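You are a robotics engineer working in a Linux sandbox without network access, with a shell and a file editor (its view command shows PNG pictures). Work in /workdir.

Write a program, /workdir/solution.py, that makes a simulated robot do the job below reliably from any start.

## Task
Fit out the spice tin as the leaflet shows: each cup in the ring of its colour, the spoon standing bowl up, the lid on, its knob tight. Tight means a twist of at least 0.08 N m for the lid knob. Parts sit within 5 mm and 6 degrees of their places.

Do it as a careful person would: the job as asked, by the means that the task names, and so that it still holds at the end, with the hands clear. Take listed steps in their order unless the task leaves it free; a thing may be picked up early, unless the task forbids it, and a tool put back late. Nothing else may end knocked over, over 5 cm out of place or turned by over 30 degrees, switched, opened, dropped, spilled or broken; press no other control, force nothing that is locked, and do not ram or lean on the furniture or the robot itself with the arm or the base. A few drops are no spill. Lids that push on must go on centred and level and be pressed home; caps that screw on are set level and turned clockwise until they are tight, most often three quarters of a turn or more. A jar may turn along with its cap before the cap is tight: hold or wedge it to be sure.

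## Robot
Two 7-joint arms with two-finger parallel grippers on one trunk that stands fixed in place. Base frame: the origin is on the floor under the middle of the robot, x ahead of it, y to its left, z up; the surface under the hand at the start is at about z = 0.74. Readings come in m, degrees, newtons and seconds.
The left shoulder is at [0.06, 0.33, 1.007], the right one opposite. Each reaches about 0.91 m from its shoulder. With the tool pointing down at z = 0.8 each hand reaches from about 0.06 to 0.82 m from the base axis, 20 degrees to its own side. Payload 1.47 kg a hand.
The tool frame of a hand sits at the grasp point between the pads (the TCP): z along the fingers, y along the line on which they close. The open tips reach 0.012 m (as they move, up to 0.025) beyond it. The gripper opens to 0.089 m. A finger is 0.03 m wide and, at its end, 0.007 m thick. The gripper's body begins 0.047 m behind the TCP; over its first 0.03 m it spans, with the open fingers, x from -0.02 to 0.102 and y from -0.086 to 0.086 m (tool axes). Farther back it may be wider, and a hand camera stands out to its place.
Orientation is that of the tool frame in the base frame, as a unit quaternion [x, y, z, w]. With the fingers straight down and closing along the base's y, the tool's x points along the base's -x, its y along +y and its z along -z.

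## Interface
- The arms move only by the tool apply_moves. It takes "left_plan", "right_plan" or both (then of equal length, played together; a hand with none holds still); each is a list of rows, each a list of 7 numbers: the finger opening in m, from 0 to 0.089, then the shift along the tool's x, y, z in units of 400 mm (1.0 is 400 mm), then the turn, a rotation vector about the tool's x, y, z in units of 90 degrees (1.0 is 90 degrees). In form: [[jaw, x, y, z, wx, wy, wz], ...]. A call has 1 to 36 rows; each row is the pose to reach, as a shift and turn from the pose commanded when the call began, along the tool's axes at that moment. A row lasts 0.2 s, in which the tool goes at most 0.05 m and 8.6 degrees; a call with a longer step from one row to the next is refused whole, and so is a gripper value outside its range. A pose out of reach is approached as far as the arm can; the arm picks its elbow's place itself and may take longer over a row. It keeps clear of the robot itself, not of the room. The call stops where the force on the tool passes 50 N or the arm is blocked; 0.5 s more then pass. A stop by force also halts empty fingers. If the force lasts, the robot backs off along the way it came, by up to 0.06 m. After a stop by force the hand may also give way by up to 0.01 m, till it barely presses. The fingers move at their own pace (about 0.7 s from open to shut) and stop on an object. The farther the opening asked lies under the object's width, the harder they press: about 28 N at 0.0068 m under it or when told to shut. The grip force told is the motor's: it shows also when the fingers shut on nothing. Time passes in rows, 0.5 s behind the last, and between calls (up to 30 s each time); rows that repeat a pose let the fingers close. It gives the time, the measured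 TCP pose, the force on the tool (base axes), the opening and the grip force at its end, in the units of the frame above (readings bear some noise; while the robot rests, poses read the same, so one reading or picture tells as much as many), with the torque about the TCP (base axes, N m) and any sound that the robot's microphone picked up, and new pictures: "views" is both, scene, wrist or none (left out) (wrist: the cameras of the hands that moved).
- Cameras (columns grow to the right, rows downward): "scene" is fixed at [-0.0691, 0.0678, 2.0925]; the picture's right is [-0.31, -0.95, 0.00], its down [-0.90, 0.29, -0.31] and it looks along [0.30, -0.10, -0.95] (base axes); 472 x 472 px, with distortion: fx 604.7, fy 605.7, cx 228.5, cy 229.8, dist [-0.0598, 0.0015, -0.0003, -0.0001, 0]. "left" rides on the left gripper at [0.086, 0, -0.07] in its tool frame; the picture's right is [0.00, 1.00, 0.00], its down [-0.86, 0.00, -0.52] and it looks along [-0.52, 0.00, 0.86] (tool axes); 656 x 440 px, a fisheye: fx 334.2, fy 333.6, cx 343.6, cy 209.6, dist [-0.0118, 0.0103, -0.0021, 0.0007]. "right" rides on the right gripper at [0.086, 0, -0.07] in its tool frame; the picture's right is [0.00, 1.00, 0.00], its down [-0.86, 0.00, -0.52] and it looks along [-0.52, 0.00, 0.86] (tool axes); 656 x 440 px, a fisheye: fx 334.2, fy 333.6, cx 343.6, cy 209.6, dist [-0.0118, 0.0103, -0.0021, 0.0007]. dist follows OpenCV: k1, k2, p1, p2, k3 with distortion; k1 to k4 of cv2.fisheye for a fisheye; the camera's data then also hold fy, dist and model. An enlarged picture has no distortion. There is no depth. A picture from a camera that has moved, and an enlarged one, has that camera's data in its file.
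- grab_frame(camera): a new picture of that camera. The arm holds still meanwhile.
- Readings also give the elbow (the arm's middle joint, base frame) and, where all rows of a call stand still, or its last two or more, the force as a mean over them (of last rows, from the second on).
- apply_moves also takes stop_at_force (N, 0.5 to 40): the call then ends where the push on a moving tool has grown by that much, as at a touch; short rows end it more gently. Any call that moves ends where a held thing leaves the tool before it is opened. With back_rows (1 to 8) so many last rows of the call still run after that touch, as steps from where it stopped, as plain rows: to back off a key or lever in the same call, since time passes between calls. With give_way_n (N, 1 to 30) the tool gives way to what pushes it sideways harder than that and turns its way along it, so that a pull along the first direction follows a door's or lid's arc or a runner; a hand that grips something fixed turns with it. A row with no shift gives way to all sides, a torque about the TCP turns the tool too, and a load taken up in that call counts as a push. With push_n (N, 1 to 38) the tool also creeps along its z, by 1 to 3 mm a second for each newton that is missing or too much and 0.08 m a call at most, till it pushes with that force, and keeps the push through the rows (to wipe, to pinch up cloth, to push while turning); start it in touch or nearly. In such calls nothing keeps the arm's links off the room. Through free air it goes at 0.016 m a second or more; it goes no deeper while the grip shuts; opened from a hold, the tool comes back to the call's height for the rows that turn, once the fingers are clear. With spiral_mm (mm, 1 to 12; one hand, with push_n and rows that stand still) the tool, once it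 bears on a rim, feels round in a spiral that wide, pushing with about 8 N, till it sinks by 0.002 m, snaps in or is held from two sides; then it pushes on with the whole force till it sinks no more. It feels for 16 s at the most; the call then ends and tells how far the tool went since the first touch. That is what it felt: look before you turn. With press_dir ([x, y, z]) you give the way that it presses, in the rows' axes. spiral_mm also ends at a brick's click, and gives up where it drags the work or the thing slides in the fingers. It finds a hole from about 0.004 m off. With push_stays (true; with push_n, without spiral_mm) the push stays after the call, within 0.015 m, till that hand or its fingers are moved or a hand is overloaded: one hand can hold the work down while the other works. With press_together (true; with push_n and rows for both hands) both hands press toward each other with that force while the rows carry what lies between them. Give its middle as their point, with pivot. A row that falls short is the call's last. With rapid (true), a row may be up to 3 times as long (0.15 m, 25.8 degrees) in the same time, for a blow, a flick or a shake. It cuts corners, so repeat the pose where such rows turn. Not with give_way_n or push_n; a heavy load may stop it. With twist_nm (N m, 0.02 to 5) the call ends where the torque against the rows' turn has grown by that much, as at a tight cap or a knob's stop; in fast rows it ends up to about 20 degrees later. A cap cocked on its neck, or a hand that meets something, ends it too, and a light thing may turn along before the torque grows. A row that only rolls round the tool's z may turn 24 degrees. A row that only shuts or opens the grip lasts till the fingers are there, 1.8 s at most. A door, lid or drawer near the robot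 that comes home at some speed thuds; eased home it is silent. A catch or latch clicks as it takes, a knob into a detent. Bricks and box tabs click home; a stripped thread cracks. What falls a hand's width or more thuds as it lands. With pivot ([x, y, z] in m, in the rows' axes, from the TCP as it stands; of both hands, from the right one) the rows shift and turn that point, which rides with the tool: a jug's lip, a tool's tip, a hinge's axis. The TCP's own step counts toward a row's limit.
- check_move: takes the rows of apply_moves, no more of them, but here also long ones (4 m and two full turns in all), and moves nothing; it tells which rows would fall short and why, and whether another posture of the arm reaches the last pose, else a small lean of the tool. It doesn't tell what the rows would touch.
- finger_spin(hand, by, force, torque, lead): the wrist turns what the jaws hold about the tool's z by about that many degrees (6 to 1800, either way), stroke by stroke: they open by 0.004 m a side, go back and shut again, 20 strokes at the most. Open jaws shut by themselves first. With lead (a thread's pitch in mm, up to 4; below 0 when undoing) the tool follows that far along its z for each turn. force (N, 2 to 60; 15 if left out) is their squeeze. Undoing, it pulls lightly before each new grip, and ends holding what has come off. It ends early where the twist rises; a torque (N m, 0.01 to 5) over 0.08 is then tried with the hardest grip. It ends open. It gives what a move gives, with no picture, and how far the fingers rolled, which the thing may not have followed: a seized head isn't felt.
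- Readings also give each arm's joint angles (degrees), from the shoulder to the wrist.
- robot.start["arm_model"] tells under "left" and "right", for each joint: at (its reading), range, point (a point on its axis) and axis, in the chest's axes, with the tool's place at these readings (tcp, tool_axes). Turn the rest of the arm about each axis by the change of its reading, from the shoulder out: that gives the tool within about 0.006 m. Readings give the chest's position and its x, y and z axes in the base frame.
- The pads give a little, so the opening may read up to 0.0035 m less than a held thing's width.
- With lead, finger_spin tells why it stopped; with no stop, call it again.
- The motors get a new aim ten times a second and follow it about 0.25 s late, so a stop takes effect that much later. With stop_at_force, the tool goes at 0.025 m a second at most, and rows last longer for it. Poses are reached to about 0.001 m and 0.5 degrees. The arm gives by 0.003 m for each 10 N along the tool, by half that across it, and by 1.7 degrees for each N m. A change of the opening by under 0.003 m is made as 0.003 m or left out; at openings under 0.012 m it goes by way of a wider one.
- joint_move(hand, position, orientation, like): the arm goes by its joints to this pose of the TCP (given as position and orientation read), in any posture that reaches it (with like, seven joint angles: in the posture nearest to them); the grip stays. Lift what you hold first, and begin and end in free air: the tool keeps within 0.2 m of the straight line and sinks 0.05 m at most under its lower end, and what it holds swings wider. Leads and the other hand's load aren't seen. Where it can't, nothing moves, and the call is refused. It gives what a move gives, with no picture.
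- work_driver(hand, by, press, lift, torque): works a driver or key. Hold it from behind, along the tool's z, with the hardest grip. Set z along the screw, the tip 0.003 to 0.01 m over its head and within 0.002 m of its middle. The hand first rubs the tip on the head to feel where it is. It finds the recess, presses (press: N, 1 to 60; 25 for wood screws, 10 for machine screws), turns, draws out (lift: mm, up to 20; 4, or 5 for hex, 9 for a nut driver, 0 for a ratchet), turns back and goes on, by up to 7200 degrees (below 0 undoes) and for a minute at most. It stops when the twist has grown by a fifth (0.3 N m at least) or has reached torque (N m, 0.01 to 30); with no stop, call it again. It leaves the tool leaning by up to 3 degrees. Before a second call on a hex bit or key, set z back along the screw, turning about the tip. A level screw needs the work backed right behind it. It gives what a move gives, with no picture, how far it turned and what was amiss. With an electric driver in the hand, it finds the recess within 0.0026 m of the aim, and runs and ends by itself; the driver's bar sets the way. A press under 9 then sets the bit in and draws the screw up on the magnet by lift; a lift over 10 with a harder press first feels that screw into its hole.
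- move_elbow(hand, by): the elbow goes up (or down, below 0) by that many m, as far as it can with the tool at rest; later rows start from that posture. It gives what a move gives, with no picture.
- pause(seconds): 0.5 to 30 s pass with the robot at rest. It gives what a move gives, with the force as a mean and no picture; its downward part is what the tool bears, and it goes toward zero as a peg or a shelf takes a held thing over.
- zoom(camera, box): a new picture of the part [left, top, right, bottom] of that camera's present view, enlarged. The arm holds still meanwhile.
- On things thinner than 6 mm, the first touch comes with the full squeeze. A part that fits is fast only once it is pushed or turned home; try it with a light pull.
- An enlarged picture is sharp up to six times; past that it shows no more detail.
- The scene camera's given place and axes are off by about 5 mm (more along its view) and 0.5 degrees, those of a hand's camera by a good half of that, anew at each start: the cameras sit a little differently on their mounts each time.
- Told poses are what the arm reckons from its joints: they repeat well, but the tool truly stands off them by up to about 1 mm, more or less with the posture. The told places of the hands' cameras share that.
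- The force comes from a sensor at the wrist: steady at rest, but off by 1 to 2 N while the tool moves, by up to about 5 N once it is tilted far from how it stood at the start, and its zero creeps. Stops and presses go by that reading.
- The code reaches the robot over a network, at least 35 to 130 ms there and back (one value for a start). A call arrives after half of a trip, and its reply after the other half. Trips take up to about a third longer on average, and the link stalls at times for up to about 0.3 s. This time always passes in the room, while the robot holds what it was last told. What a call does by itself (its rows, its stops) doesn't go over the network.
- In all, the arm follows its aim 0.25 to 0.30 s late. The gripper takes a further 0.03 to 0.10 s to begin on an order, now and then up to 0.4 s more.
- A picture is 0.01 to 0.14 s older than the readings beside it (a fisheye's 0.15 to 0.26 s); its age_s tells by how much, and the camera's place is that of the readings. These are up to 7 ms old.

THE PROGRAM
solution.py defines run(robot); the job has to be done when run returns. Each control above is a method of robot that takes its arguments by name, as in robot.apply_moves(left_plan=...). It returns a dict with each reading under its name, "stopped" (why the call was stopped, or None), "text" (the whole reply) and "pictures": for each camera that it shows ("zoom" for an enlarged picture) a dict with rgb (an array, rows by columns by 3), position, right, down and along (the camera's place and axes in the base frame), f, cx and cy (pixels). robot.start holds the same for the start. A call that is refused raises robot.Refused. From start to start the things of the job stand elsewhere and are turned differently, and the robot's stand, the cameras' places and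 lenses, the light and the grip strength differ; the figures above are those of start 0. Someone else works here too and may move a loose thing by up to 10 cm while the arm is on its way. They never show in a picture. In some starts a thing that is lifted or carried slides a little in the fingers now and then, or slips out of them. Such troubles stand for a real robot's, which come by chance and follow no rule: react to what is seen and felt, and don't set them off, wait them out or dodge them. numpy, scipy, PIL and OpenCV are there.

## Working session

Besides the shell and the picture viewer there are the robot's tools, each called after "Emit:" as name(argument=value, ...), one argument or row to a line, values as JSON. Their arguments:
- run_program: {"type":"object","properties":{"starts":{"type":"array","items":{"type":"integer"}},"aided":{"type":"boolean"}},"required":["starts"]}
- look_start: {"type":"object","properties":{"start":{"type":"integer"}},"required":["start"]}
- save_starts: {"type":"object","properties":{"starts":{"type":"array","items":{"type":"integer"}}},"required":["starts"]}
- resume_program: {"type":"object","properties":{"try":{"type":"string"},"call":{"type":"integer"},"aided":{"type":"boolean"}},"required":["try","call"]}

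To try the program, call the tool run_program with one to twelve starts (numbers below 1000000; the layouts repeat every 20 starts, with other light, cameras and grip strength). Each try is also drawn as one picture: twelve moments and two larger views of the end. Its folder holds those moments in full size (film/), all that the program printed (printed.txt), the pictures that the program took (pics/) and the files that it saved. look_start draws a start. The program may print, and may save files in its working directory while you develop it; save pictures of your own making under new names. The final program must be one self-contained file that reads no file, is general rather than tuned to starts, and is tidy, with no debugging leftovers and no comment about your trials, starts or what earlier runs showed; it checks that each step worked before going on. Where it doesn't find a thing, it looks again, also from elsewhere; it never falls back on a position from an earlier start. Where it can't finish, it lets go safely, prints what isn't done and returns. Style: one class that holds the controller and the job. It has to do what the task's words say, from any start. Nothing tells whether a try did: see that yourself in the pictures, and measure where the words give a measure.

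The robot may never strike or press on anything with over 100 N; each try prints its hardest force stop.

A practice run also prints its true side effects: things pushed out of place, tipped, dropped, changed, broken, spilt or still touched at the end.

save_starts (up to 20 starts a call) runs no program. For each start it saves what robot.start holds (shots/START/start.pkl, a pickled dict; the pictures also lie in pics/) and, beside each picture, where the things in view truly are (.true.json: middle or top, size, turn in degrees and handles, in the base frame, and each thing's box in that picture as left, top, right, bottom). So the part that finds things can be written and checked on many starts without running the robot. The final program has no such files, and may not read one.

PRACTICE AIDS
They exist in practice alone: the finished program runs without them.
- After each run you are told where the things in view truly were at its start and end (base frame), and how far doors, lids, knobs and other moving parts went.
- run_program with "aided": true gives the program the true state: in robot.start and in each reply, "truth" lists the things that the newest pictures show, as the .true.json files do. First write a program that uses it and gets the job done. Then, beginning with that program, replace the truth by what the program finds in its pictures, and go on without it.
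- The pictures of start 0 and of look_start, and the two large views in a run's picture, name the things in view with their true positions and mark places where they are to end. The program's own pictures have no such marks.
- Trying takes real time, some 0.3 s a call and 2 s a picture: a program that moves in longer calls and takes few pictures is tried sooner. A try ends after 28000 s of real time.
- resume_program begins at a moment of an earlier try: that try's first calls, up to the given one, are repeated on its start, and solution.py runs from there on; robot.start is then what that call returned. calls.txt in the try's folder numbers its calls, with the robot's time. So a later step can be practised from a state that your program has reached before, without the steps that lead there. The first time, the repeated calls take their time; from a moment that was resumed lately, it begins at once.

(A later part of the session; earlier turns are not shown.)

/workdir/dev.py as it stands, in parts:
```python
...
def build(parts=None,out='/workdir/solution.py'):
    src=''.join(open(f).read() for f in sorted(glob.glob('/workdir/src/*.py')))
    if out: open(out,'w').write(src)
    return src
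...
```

```bash
cd /workdir && cat src/g_job.py; cat dev.py mk.py hook_drop2.py devjob.py rs.sh
```

```text
    # ------------------------------------------------------------------ taking stock

    def survey(self, due):
        """Looks over the whole table with both hands, each time from other places, and takes stock.
        If the part that is due doesn't stand there plainly, it is sought as fallen."""
        places = SURVEY + SURVEY_SHIFTS[self.surveys % len(SURVEY_SHIFTS)]
        self.surveys += 1
        for hand in SIDE:
            here = self.pose(hand)[0]
            if here[0] > 0.45:
                self.go(hand, [0.45, here[1], max(here[2], PARKING[2])], rest=0)
            self.park(hand)
        views = []
        for hand in SIDE:
            own = []
            for place in places * [1, SIDE[hand], 1]:
                self.travel(hand, place, tool_pose(90 * SIDE[hand]), OPEN, 0.02)
                own.append(self.picture(hand))
            if hand not in self.calibrated and self.calibrate(own) > 0.6:
                self.calibrated.add(hand)
            views += own
        self.things = {name: thing for name, thing in self.things.items() if name in ("tin", "holder", *self.placed)}
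        self.find_tin(views)
        self.find_loose_parts(views)
        standing = [thing.position[:2] for thing in self.things.values() if abs(thing.position[2] - BOARD) < 0.004]
        if self.board is None and len(standing) > 5:
            self.board = Delaunay(standing)
        shape = CUP if due in RINGS else KNOB if due == "knob" else None
        if shape and (due not in self.things or self.things[due].score < shape.sure + 0.2):
            self.find_fallen(due, shape, views + self.look_round(self.things["tin"].position))

    def look_round(self, place):
        """Three views of a place from three sides."""
        hand, views = "left" if place[1] > 0 else "right", []
        for yaw in self.easy_yaw(hand, place) + SIDE[hand] * np.array([-120, 0, 120]):
            self.travel(hand, place + 0.19 * UP, tool_pose(yaw), OPEN, 0.02)
            views.append(self.picture(hand))
        return views

    def find_tin(self, views):
        """Finds the tin and its lid; what has been put into the tin goes with it."""
        before = self.things.get("tin")
        self.find(self.candidates("tin", TIN, views, 3, spare=self.things), views)
        tin = self.need("tin")
        lids = [] if "lid" in self.placed else self.candidates("lid", LID, views, 3)
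        if "spoon" in self.placed:
            lids += self.candidates("lid", LID, views, 2, BOARD + LID_SEAT, self.things)
        self.find(lids, views, TIPS)
        lid = self.things.get("lid")
        if lid and lid.position[2] > BOARD + LID_SEAT / 2:
            self.things["tin"] = thing_at("tin", TIN, [*lid.position[:2], BOARD]) if self.lid_is_on() else before
        elif "frame" in self.placed:
            self.things["frame"].position = tin.position + IN_TIN * UP
            self.follow_frame(views)

    def find_loose_parts(self, views):
        if "frame" not in self.placed:
            self.find_frame(views)
        self.find_cups(views, [colour for colour in RINGS if colour not in self.placed])
        knobs = self.candidates("knob", KNOB, views, 6) + self.candidates("knob", KNOB, views, 2, TABLE)
        if "lid" in self.placed:
            knobs += [thing_at("knob", KNOB, [*self.things["lid"].position[:2], BOARD + height])
                      for height in (KNOB_START, KNOB_SEAT)]
        self.find(knobs, views)
        holders = [self.things["holder"]] if "holder" in self.things else []
        self.find(holders + self.candidates("holder", HOLDER, views, 15), views)
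        if "holder" in self.things and "spoon" not in self.placed:
            self.things["spoon"] = thing_at("spoon", SPOON, self.things["holder"].position)

    def need(self, *names):
        for name in names:
            if name not in self.things:
                raise Trouble(f"{name} is not found")
        return self.things[names[0]]

    def confirm(self, thing, view, free=SLIDES, reaches=WIDE):
        """Fits a thing where it is believed to be."""
        return self.proven(self.fit(thing, [view], free, reaches))

    def follow_frame(self, views):
        """Measures the frame in the tin anew, with the cups that stand in it."""
        cups = [colour for colour in RINGS if colour in self.placed]
        frame = self.things["frame"]
        rims = [circle(0.0242, CUP.height, 32, centre=RINGS[colour][:2], kind=BRIGHT_LINE) for colour in cups]
        filled = part(FRAME.radius, FRAME.height, FRAME.sure, [FRAME.rows, *rims])
        found = self.proven(self.fit(thing_at("frame", filled, frame.position, frame.rotation), views, SLIDES + SPINS))
        frame.position, frame.rotation = found.position, found.rotation
        for colour in cups:
            self.things[colour].position = self.in_frame(RINGS[colour])
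        return frame

    def in_frame(self, place):
        return self.things["frame"].position + self.things["frame"].rotation @ place

    def aim_in_frame(self, place, view):
        self.follow_frame([view])
        return self.in_frame(place)

    @staticmethod
    def sits(thing, foot):
        """Whether a thing stands upright at its place."""
        return apart(thing.position, foot) < 0.0045 and abs(thing.position[2] - foot[2]) < 0.005 \
            and tilt_of(thing.rotation) < (6 if thing.part is CUP else 2.5)

    def lid_is_on(self):
        """Whether the lid lies level at the height that it has when it is pressed home."""
        lid = self.things["lid"]
        return self.sits(lid, [*lid.position[:2], BOARD + LID_SEAT])

    # ------------------------------------------------------------------ the job

    def put_frame(self):
        frame, tin = self.need("frame", "tin"), self.things["tin"]
        if not self.sits(frame, tin.position + IN_TIN * UP) or abs(bearing(frame.rotation[:, 0])) > 4:
            way = self.choose([self.option(hand, frame, frame.rotation @ tool_pose(yaw), yaw=yaw,
                                           cost=self.strain(hand, tin.position, tool_pose(yaw)))
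                               for hand in SIDE for yaw in range(0, 360, 60)])
            self.take("frame", way)

            def aim(view):
                self.things["tin"] = self.confirm(self.things["tin"], view)
                return self.things["tin"].position + IN_TIN * UP

            foot = self.bring(tin.position, way.yaw, aim)
            self.release(way.hand, way.hold)
            self.reach(way.hand, [*foot[:2], BOARD + 0.13], slack=0.006, rest=2)
            frame = self.confirm(thing_at("frame", FRAME, foot), self.picture(way.hand), TIPS + SPINS)
            if not self.sits(frame, foot) or abs(bearing(frame.rotation[:, 0])) > 4:
                raise Trouble("it doesn't lie flat in the tin")
        self.things["frame"] = thing_at("frame", FRAME, [*frame.position[:2], BOARD + IN_TIN],
                                        turn(UP, bearing(frame.rotation[:, 0])))

    def ways_to_cup(self, colour):
        """The grips on a cup, each with the yaw at which the fingers then fit between the ring's neighbours."""
        cup, ring = self.things[colour], self.in_frame(RINGS[colour])
        outward = ring - self.things["frame"].position
        ends = ([(bearing(outward), 0.006), (bearing(-outward), -0.006)] if RINGS[colour].any()
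                else [(yaw, 0.0) for yaw in range(0, 360, 30)])
        for hand in SIDE:
            cost, yaw, aside = min((self.strain(hand, ring, tool_pose(yaw)), yaw, aside) for yaw, aside in ends)
            relay = cost > 8
            cost = min(cost, 8) + 0.3 * self.parked(hand)
            for turned, rotation, askew in self.grips_on_round(cup):
                yield self.option(hand, cup, rotation, cost + askew + abs(wrap(turned - yaw)) / 400,
                                  0.0 if askew else aside, yaw=yaw, relay=relay or askew > 0)

    def right_cup(self, cup):
        """Tips a cup that leans in a ring back upright, with the shut fingertips in its mouth."""
        lean = heading(bearing(cup.rotation[:, 2]))
        start, end = cup.position + CUP.height * cup.rotation[:, 2] + 0.01 * lean, middle_of(cup) - 0.012 * lean
        start[2] = end[2] = BOARD + IN_TIN + CUP.height + 0.004 + tip_reach(0.0)
        way = self.choose(SimpleNamespace(hand=hand, position=start, rotation=rotation,
                                          cost=self.strain(hand, start, rotation))
                          for hand in SIDE for rotation in (tool_pose(bearing(lean) + side) for side in (0, 180)))
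        self.travel(way.hand, [*start[:2], self.cruise(way.hand)], way.rotation, 0.0)
        for place in (start, end):
            self.go(way.hand, place, step=0.004, stop_at_force=6)
        self.rise(way.hand, self.cruise(way.hand))

    def put_cup(self, colour):
        """Puts a cup into its ring; one that is gripped askew or by the far arm is first stood on a bare place."""
        cup = self.need(colour)
        if self.sits(cup, self.in_frame(RINGS[colour])):
            return
        if self.in_tin(cup.position) and 15 < tilt_of(cup.rotation) < 75 and self.righted.count(colour) < 3:
            self.righted.append(colour)
            self.right_cup(cup)
            raise Trouble("it leant in a ring and has been tipped back")
        for _ in range(4):
            way = self.choose(self.ways_to_cup(colour))
            hand = way.hand
            self.take(colour, way)
            if not way.relay and tilt_of(self.held.origin.rotation) > 3:
                self.reach(hand, self.pose(hand)[0], slack=0.01)
                self.look_in_hand(self.picture(hand))
            if not way.relay and tilt_of(-self.held.rotation) < 6:
                break
            self.set_down(self.free_spot(colour))
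        else:
            raise Trouble("it doesn't sit straight in the fingers")
        ring = self.bring(self.in_frame(RINGS[colour]), way.yaw, partial(self.aim_in_frame, RINGS[colour]))
        self.release(hand, way.hold)
        self.reach(hand, [*self.pose(hand)[0][:2], BOARD + 0.13], jaw=GRIPS[colour].opening, slack=0.006, rest=2)
        self.things[colour] = self.confirm(thing_at(colour, CUP, ring), self.picture(hand))
        if not self.sits(self.things[colour], ring):
            raise Trouble("it doesn't stand in its ring")

    def look_down(self, hand, hole, yaw):
        """An enlarged view of a hole and what stands in it, from almost straight above."""
        rotation = tool_pose(yaw)
        self.travel(hand, [*(hole - 0.06 * rotation[:, 0])[:2], BOARD + 0.12], rotation, OPEN, 0.004)
        return self.picture(hand, hole + 0.025 * UP, 0.035)

    def spoon_in(self, hole, view):
        """The spoon as it stands or leans in a hole, or None."""
        leans = [LEVEL] + [turn(heading(direction), 7) for direction in range(0, 360, 60)]
        upright, *leaning = [self.fit(spoon_at(hole, lean), [view], LEANS + SPINS, (8, 5, 3, 2, 2)) for lean in leans]
        found = best_of(leaning) if best_of(leaning).score > upright.score + 0.05 else upright
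        return found if found.score > SPOON.sure and tilt_of(found.rotation) < 17 else None

    def take_spoon(self, way, hole, spoon):
        """Pinches the bowl by its faces, which sets it straight across them; a lean along them is allowed for."""
        lean = -np.degrees(np.arcsin(spoon.rotation[1, 2]))
        spoon = self.things["spoon"] = spoon_at(hole, turn([1, 0, 0], lean if abs(lean) > 3.5 else 0.0))
        self.take("spoon", self.option(way.hand, spoon, way.rotation, aside=way.aside), blind=True)

    def put_spoon(self):
        """Moves the spoon from its holder into the frame's socket, or sets it in anew if it leans there."""
        holder, socket = self.need("holder"), self.in_frame(SOCKET)
        inward = self.things["frame"].position - socket
        way = self.choose([self.option(hand, self.things["spoon"], tool_pose(yaw),
                                       self.strain(hand, socket, tool_pose(yaw)),
                                       -0.008 * np.sign(tool_pose(yaw)[:, 0] @ inward), yaw=yaw)
                           for hand in SIDE for yaw in (-90, 90)])
        hand = way.hand
        view = self.look_down(hand, socket, way.yaw)
        frame = self.follow_frame([self.picture(hand)])
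        found = self.fit(thing_at("socket", SOCKET_TOP, self.in_frame(SOCKET)), [view], SLIDES, ENLARGED)
        place = (found.position - frame.position) @ frame.rotation if found.score > SOCKET_TOP.sure else SOCKET
        in_socket = self.spoon_in(self.in_frame(place), view)
        view = self.look_down(hand, holder.position, way.yaw)
        holder = self.things["holder"] = self.confirm(holder, view, reaches=ENLARGED)
        in_holder = self.spoon_in(holder.position, view)
        if in_holder:
            self.take_spoon(way, holder.position, in_holder)
        elif not in_socket:
            raise Trouble("spoon is not found")
        elif tilt_of(in_socket.rotation) > 4.5:
            self.take_spoon(way, self.in_frame(place) + 0.005 * UP, in_socket)
        if self.held:
            socket = self.bring(socket, way.yaw, partial(self.aim_in_frame, place))
            self.release(hand, way.hold)
            in_socket = self.spoon_in(socket, self.look_down(hand, socket, way.yaw))
            if not in_socket or tilt_of(in_socket.rotation) > 4.5:
                raise Trouble("it doesn't stand upright in its socket")
        self.things["spoon"] = in_socket

    def ways_round(self, thing, goal):
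        """The grips on a round thing that is to go to a place, each with the best yaw there."""
        lean = lean_of(thing.rotation[:, 2]) * (tilt_of(thing.rotation) > 3)
        for hand in SIDE:
            cost, yaw = min((self.strain(hand, goal, tool_pose(yaw)), yaw) for yaw in range(0, 360, 15))
            for turned in range(0, 360, 15):
                yield self.option(hand, thing, tool_pose(turned, lean), cost + abs(wrap(turned - yaw)) / 400, yaw=yaw)

    def put_lid(self):
        """Puts the lid on, carrying it by its stud, and presses it home."""
        lid, tin = self.need("lid"), self.things["tin"]
        if self.lid_is_on():
            return
        way = self.choose(self.ways_round(lid, tin.position))
        hand, rotation = way.hand, tool_pose(way.yaw)
        if apart(lid.position, tin.position) > TIN.radius:
            self.travel(hand, tin.position + 0.02 * rotation[:, 0] + 0.14 * UP, rotation, OPEN, 0.01)
            view = self.picture(hand)
            tin = self.things["tin"] = self.confirm(tin, view)
            self.follow_frame([view])
        frame = self.things["frame"]
        place = (tin.position + LID_SEAT * UP - frame.position) @ frame.rotation
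        self.take("lid", way)
        seat = self.bring(tin.position, way.yaw, partial(self.aim_in_frame, place))
        self.roll(hand, 0, 6, push_n=15)
        self.release(hand, way.hold)
        self.reach(hand, seat + 0.02 * rotation[:, 0] + 0.11 * UP, jaw=OPEN, slack=0.01, rest=2)
        self.things["lid"] = self.confirm(thing_at("lid", LID, seat), self.picture(hand), TIPS)
        if not self.lid_is_on():
            raise Trouble("it doesn't sit home on the tin")

    def put_knob(self):
        """Sets the knob on the lid's stud, unless it is there already, and screws it tight."""
        knob = self.need("knob")
        self.things["lid"] = thing_at("lid", LID, [*self.things["lid"].position[:2], BOARD + LID_SEAT])
        stud = self.things["lid"].position + (KNOB_START - LID_SEAT) * UP
        if tilt_of(knob.rotation) > 10:
            self.take("knob", self.choose(self.option(hand, knob, rotation, askew) for hand in SIDE
                                          for _, rotation, askew in self.grips_on_round(knob)))
            self.set_down(self.free_spot("knob"))
            knob = self.things["knob"]
        way = self.choose(self.ways_round(knob, stud))
        hand, yaw = way.hand, self.easy_yaw(way.hand, stud) + STROKE / 2

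        def aim(view):
            self.things["lid"] = self.confirm(self.things["lid"], view)
            return np.r_[self.things["lid"].position[:2], stud[2]]

        if apart(knob.position, stud) < 0.005:
            self.travel(hand, [*stud[:2], BOARD + 0.15], tool_pose(yaw), GRIPS["knob"].opening)
            stud = np.r_[aim(self.picture(hand))[:2], BOARD + KNOB_SEAT + 0.002]
            self.go(hand, self.grip_place(thing_at("knob", KNOB, stud), tool_pose(yaw)), step=0.005, stop_at_force=4)
            self.pinch(hand, GRIPS["knob"])
        else:
            self.take("knob", way)
            stud, self.screwed = self.bring(stud, yaw, aim), 0.0
        self.held = None
        self.screw_on(hand, yaw)
        self.release(hand, way.hold)
        self.reach(hand, [*stud[:2], BOARD + 0.15], jaw=OPEN, slack=0.01, rest=2)
        seat = np.r_[stud[:2], BOARD + KNOB_SEAT]
        self.things["knob"] = self.confirm(thing_at("knob", KNOB, seat), self.picture(hand), RISES)

    def screw_on(self, hand, yaw):
        """Turns the knob down its stud, pushing so that the lid can't turn along, then tightens it."""
        start = self.pose(hand)[0] + self.screwed / 360 * PITCH * UP

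        def rolled():
            return (yaw - yaw_and_lean(self.pose(hand)[1])[0] + 30) % 360 - 30

        for _ in range(14):
            self.roll(hand, 0, 3, push_n=10)
            free = self.roll(hand, STROKE, STROKE // 10, push_n=10, twist_nm=0.06)
            self.screwed += rolled()
            self.fingers(hand, 0.045)
            self.roll(hand, -rolled(), int(abs(rolled()) / 20) + 1)
            self.reach(hand, start - self.screwed / 360 * PITCH * UP, tool_pose(yaw))
            rest = self.state[hand + "_moment"][2]
            self.pinch(hand, GRIPS["knob"])
            if not free and self.screwed > LEAST_TURN and self.tighten(hand, rest):
                return
        raise Trouble("it doesn't get tight")

    def tighten(self, hand, rest):
        """Turns on in small steps till the wrist's twist, less its reading at rest, shows the knob tight."""
        self.roll(hand, 0, 4, push_n=14)
        for _ in range(20):
            self.roll(hand, 3, 2, 2, push_n=14)
            twist = self.state[hand + "_moment"][2] - rest
            if twist > TIGHT:
                break
        return twist > 0.8 * TIGHT

    def attempt(self, name, step):
        """Does a step; when it goes wrong, frees the hands, takes stock and begins it anew."""
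        for count in range(ATTEMPTS):
            try:
                if count or not self.surveys:
                    self.let_go()
                    self.survey(name)
                step()
                return True
            except (Trouble, self.robot.Refused) as trouble:
                print(f"Step '{name}': {trouble}.")
        return False

    def put_down_here(self):
        if self.holding():
            hand = self.held.hand
            self.go(hand, [*self.pose(hand)[0][:2], TABLE], step=0.005, stop_at_force=5)
            self.release(hand, self.held.hold)

    def withdraw(self):
        """Lets go of whatever is held and takes both hands clear of the table."""
        for step in (self.let_go, self.put_down_here, partial(self.park, "left"), partial(self.park, "right")):
            try:
                step()
            except (Trouble, self.robot.Refused) as trouble:
                print(f"While withdrawing: {trouble}.")

    def run(self):
        steps = {"frame": self.put_frame, **{colour: partial(self.put_cup, colour) for colour in RINGS},
                 "spoon": self.put_spoon, "lid": self.put_lid, "knob": self.put_knob}
        for name, step in steps.items():
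            if name not in self.placed:
                if not self.attempt(name, step):
                    break
                self.placed.append(name)
        self.withdraw()
        missing = [name for name in steps if name not in self.placed]
        print("Not done: " + ", ".join(missing) if missing else "The spice tin is fitted out.")


def run(robot):
    SpiceTinJob(robot).run()
import sys,pickle,json,glob,time,numpy as np,cv2
np.set_printoptions(precision=2,suppress=True,linewidth=220)
def build(parts=None,out='/workdir/solution.py'):
    src=''.join(open(f).read() for f in sorted(glob.glob('/workdir/src/*.py')))
    if out: open(out,'w').write(src)
    return src
def save(f,im): cv2.imwrite(f,np.clip(im,0,255).astype('u1')[:,:,::-1])
def truth(s):
    T={}
    for c in ['scene','left','right']:
        for t in json.load(open(f'/workdir/shots/{s}/pics/000_{c}.true.json'))['things']: T[t['name']]=t
    return T
class Fake:
    class Refused(Exception): pass
    def __init__(s,start): s.start=start
def start(s): return pickle.load(open(f'/workdir/shots/{s}/start.pkl','rb'))

def load_log(folder):
    out=[]
    with open(folder+'/log.pkl','rb') as f:
        while True:
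            try: n,k,o=pickle.load(f)
            except EOFError: break
            if isinstance(o,dict) and o.get('pictures'):
                for p in o['pictures'].values(): p['rgb']=cv2.imdecode(p['rgb'],1)
            out.append((n,k,o))
    return out

def views_of(folder,Job,calibrate=True,which=None):
    """job with calibrated mounts, and all views of a log (with .truth, .index)"""
    log=load_log(folder); views=[]
    if 'left' not in log[0][2].get('pictures',{}) or 'right' not in log[0][2]['pictures']: log[0][2]['pictures']={**log[2][2]['pictures'],**log[3][2]['pictures']}
    j=Job(Fake(log[0][2]))
    for i,(n,k,o) in enumerate(log):
        if not isinstance(o,dict): continue
        if n!='check_move': j.state.update(o)
        for c,p in (o.get('pictures') or {}).items():
            h=k.get('camera',c)
            if h=='scene' or (which and not which(i)): continue
            v=j.make_view(h,p); v.truth={t['name']:t for t in o.get('truth',[])}; v.index=i; views.append(v)
    if calibrate:
        for h in('left','right'):
            vs=[v for v in views if v.hand==h and v.gap>0.088 and v.fisheye][:6]
            if vs: j.calibrate(vs)
        for v in views: j.place_camera(v)
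    return j,views
def sheet(ims,cols,f,scale=1.0):
    ims=[cv2.resize(np.clip(i,0,255).astype('u1'),None,fx=scale,fy=scale,interpolation=cv2.INTER_AREA if scale<1 else cv2.INTER_CUBIC) for i in ims]
    H=max(i.shape[0] for i in ims); W=max(i.shape[1] for i in ims); rows=-(-len(ims)//cols)
    out=np.zeros((rows*H,cols*W,3),'u1')
    for k,i in enumerate(ims):
        if i.ndim==2: i=np.dstack([i]*3)
        out[k//cols*H:k//cols*H+i.shape[0],k%cols*W:k%cols*W+i.shape[1]]=i
    save(f,out)

def view_of_pkl(j,f,hand):
    from scipy.spatial.transform import Rotation
    o=pickle.load(open(f,'rb')); p=list(o['pictures'].values())[0]
    if hand+'_position' in o: j.state.update(o)
    else:
        A=np.c_[p['right'],p['down'],p['along']]; R=A@np.array([[0.0, -0.856, -0.517], [1.0, 0.0, 0.0], [0.0, -0.517, 0.856]]).T
        j.state[hand+'_orientation']=Rotation.from_matrix(R).as_quat(); j.state[hand+'_position']=np.array(p['position'])-R@[.086,0,-.0693]; j.state[hand+'_finger_gap']=.0888
    return j.make_view(hand,p)
def overlay(j,v,things,scale=1.0,box=None,gain=1.0,pad=25):
    im=cv2.resize(np.clip(v.rgb*gain,0,255).astype('u1'),None,fx=scale,fy=scale,interpolation=cv2.INTER_CUBIC); allp=[]
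    for t,col in zip(things,[(0,255,0),(255,0,255),(0,255,255),(255,255,0)]*9):
        P,_,_=j.outline(v,t)
        if len(P)==0: continue
        px=(j.project(v,P)+.5)*scale-.5; allp.append(px)
        for u in px: cv2.circle(im,tuple(int(round(a*16)) for a in u),14,col,-1,cv2.LINE_AA,4)
    if box and allp:
        a=np.vstack(allp); c=(a.min(0)+a.max(0))/2; h=(a.max(0)-a.min(0)).max()/2+pad
        im=cv2.warpAffine(im,np.array([[box/2/h,0,(h-c[0])*box/2/h],[0,box/2/h,(h-c[1])*box/2/h]]),(box,box),flags=cv2.INTER_AREA if h>box/2 else cv2.INTER_CUBIC)
    elif box: im=cv2.resize(im,(box,box))
    return im
def job0(Job,s=0):
    st=start(s); j=Job(Fake(st))
    for h in('left','right'): j.calibrate([j.make_view(h,st['pictures'][h])])
    return j
def revive(j,v):
    v.rgb=v.rgb.astype(np.float32); v.image=np.sqrt(v.rgb+6.0)*16.0; v.edges=j.edge_field(v.image,v.scale); return v
def tr(v,key):
    return next((t for n,t in v.truth.items() if key in n),None)
def raw(folder):
    out=[]
    with open(folder+'/log.pkl','rb') as f:
        while True:
            try: out.append(pickle.load(f))
            except EOFError: return out
"""dev build: logging proxy, prints go to dbg.txt, only troubles are printed. mk.py [n placed, for resume] [x,y] ; env HOOK=file adds test hooks"""
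import sys,os
from dev import build
n=int(sys.argv[1]) if len(sys.argv)>1 else 0
src=build(out=None)+open('/workdir/logger.py').read()+open('/workdir/devjob.py').read()+(open(os.environ['HOOK']).read() if os.environ.get('HOOK') else '')+'''
def run(robot):
    log = _Log(robot)
    if robot.start.get('clock', 1) > 0:
        log.start = dict(log.pause(seconds=0.5), pictures={h: log.grab_frame(camera=h)['pictures'][h] for h in SIDE})
    job = Dev(log)
    if robot.start.get('clock', 1) > 0:
        exec(%r)
    job.run()
''' % (open('/workdir/seed.py').read().replace('@N',str(n)).replace('@TIN',sys.argv[2] if len(sys.argv)>2 else '0,0'))
open('/workdir/solution.py','w').write(src)

import random
class Dev(Dev):
    dropped = ()
    WHAT = @WHAT
    def bring(s, foot, yaw, aim, play=0.0):
        name, hand = s.held.name, s.held.hand
        if name in s.WHAT and name not in s.dropped and not play:
            random.seed(name + str(s.robot.start['left_position']) + str(s.robot.start['pictures']['left']['f']))
            s.dropped += (name,)
            position, rotation = s.tool_for(foot, yaw)
            poses = s.path(hand, np.array([*position[:2], s.cruise(hand)]), rotation, 0.035)[:20]
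            rows = s.rows(hand, poses + poses[-1:] * 2)
            k = random.randrange(len(poses) // 5, len(poses) * 4 // 5)
            rows = rows[:k + 3]
            for r in rows[k:]: r[0] = GRIPS[name].opening
            s.jaw[hand] = GRIPS[name].opening; s.held = None
            s.call('apply_moves', **{hand + '_plan': rows})
            s.park(hand); o = s.robot.grab_frame(camera='scene')
            t = next((t for t in o.get('truth', []) if {'lid': 'tin lid'}.get(name, name) in t['name']), None)
            print('DROP', name, k, len(poses), t and (t['centre'], t['tilt'], round(float(apart(t['centre'], s.things['tin'].position)), 3)))
            raise Trouble('test drop')
        return super().bring(foot, yaw, aim, play)
    def attempt(s, name, step):
        if name in RINGS or name == 'spoon':
            s.skipped = getattr(s, 'skipped', []) + [name]; s.placed = [n for n in s.placed if n not in RINGS]
            return True
        s.placed = [n for n in s.placed if n not in RINGS]
        return name != @STOP and super().attempt(name, step)

import builtins
_dbg = []
_clock = [0]
def print(*a):
    if not _dbg: _dbg.append(open('dbg.txt', 'w'))
    t = ' '.join(str(x) for x in a); _dbg[0].write(f'{_clock[0]:.0f} ' + t + '\n'); _dbg[0].flush()
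    if not t.startswith(' '): builtins.print(f'{_clock[0]:.0f} ' + t[:100])
def _show(t): return f"{t.name} {t.position.round(4)} tilt {tilt_of(t.rotation):.1f} s {getattr(t,'score',-1):.2f}/{getattr(t,'seen',-1):.2f}"
class Dev(SpiceTinJob):
    def call(s, c, **k):
        r = super().call(c, **k); _clock[0] = s.state['clock']
        if c == 'move_elbow': print('elbow moved')
        return r
    def proven(s, f):
        print('   fit', _show(f)); return SpiceTinJob.proven(f)
    def survey(s, due):
        try: super().survey(due)
        finally: print('   survey', '; '.join(_show(t) for t in s.things.values()))
    def lower(s, foot, yaw):
        r = super().lower(foot, yaw); print('   lower', s.held.name, round(r, 4), s.state[s.held.hand + '_ft_force'])
        if r > GRIPS[s.held.name].play: print('early touch', s.held.name, round(r, 4))
        return r
    def look_in_hand(s, v):
        a = s.held.offset; super().look_in_hand(v); print('   hand', ((s.held.offset - a) * 1000).round(1), _show(s.things[s.held.name]))
    def tighten(s, hand, rest):
        r = super().tighten(hand, rest); print('   tight', round(s.screwed), round(s.state[hand + '_moment'][2] - rest, 3)); return r
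    def choose(s, o):
        w = super().choose(o); print('   way', w.hand, round(w.cost, 1), round(yaw_and_lean(w.rotation)[0]), getattr(w, 'relay', '')); return w
    def set_down(s, foot):
        print('set down', s.held.name, foot.round(3)); super().set_down(foot)
    def spoon_in(s, hole, v):
        t = super().spoon_in(hole, v); print('   spoon_in', hole.round(4), t and (_show(t), np.degrees(t.rotation[:2, 2]).round(1))); return t
HOOK=hook_stop.py python3 mk.py $1 $2 && sed -i "s/^ATTEMPTS = 8/ATTEMPTS = ${3:-4}/" solution.py
```

```bash
cd /workdir && python3 -c "from dev import *; build()" && cmp solution.py final_v5.py && python3 -m py_compile solution.py && echo ok
```

```text
ok
```

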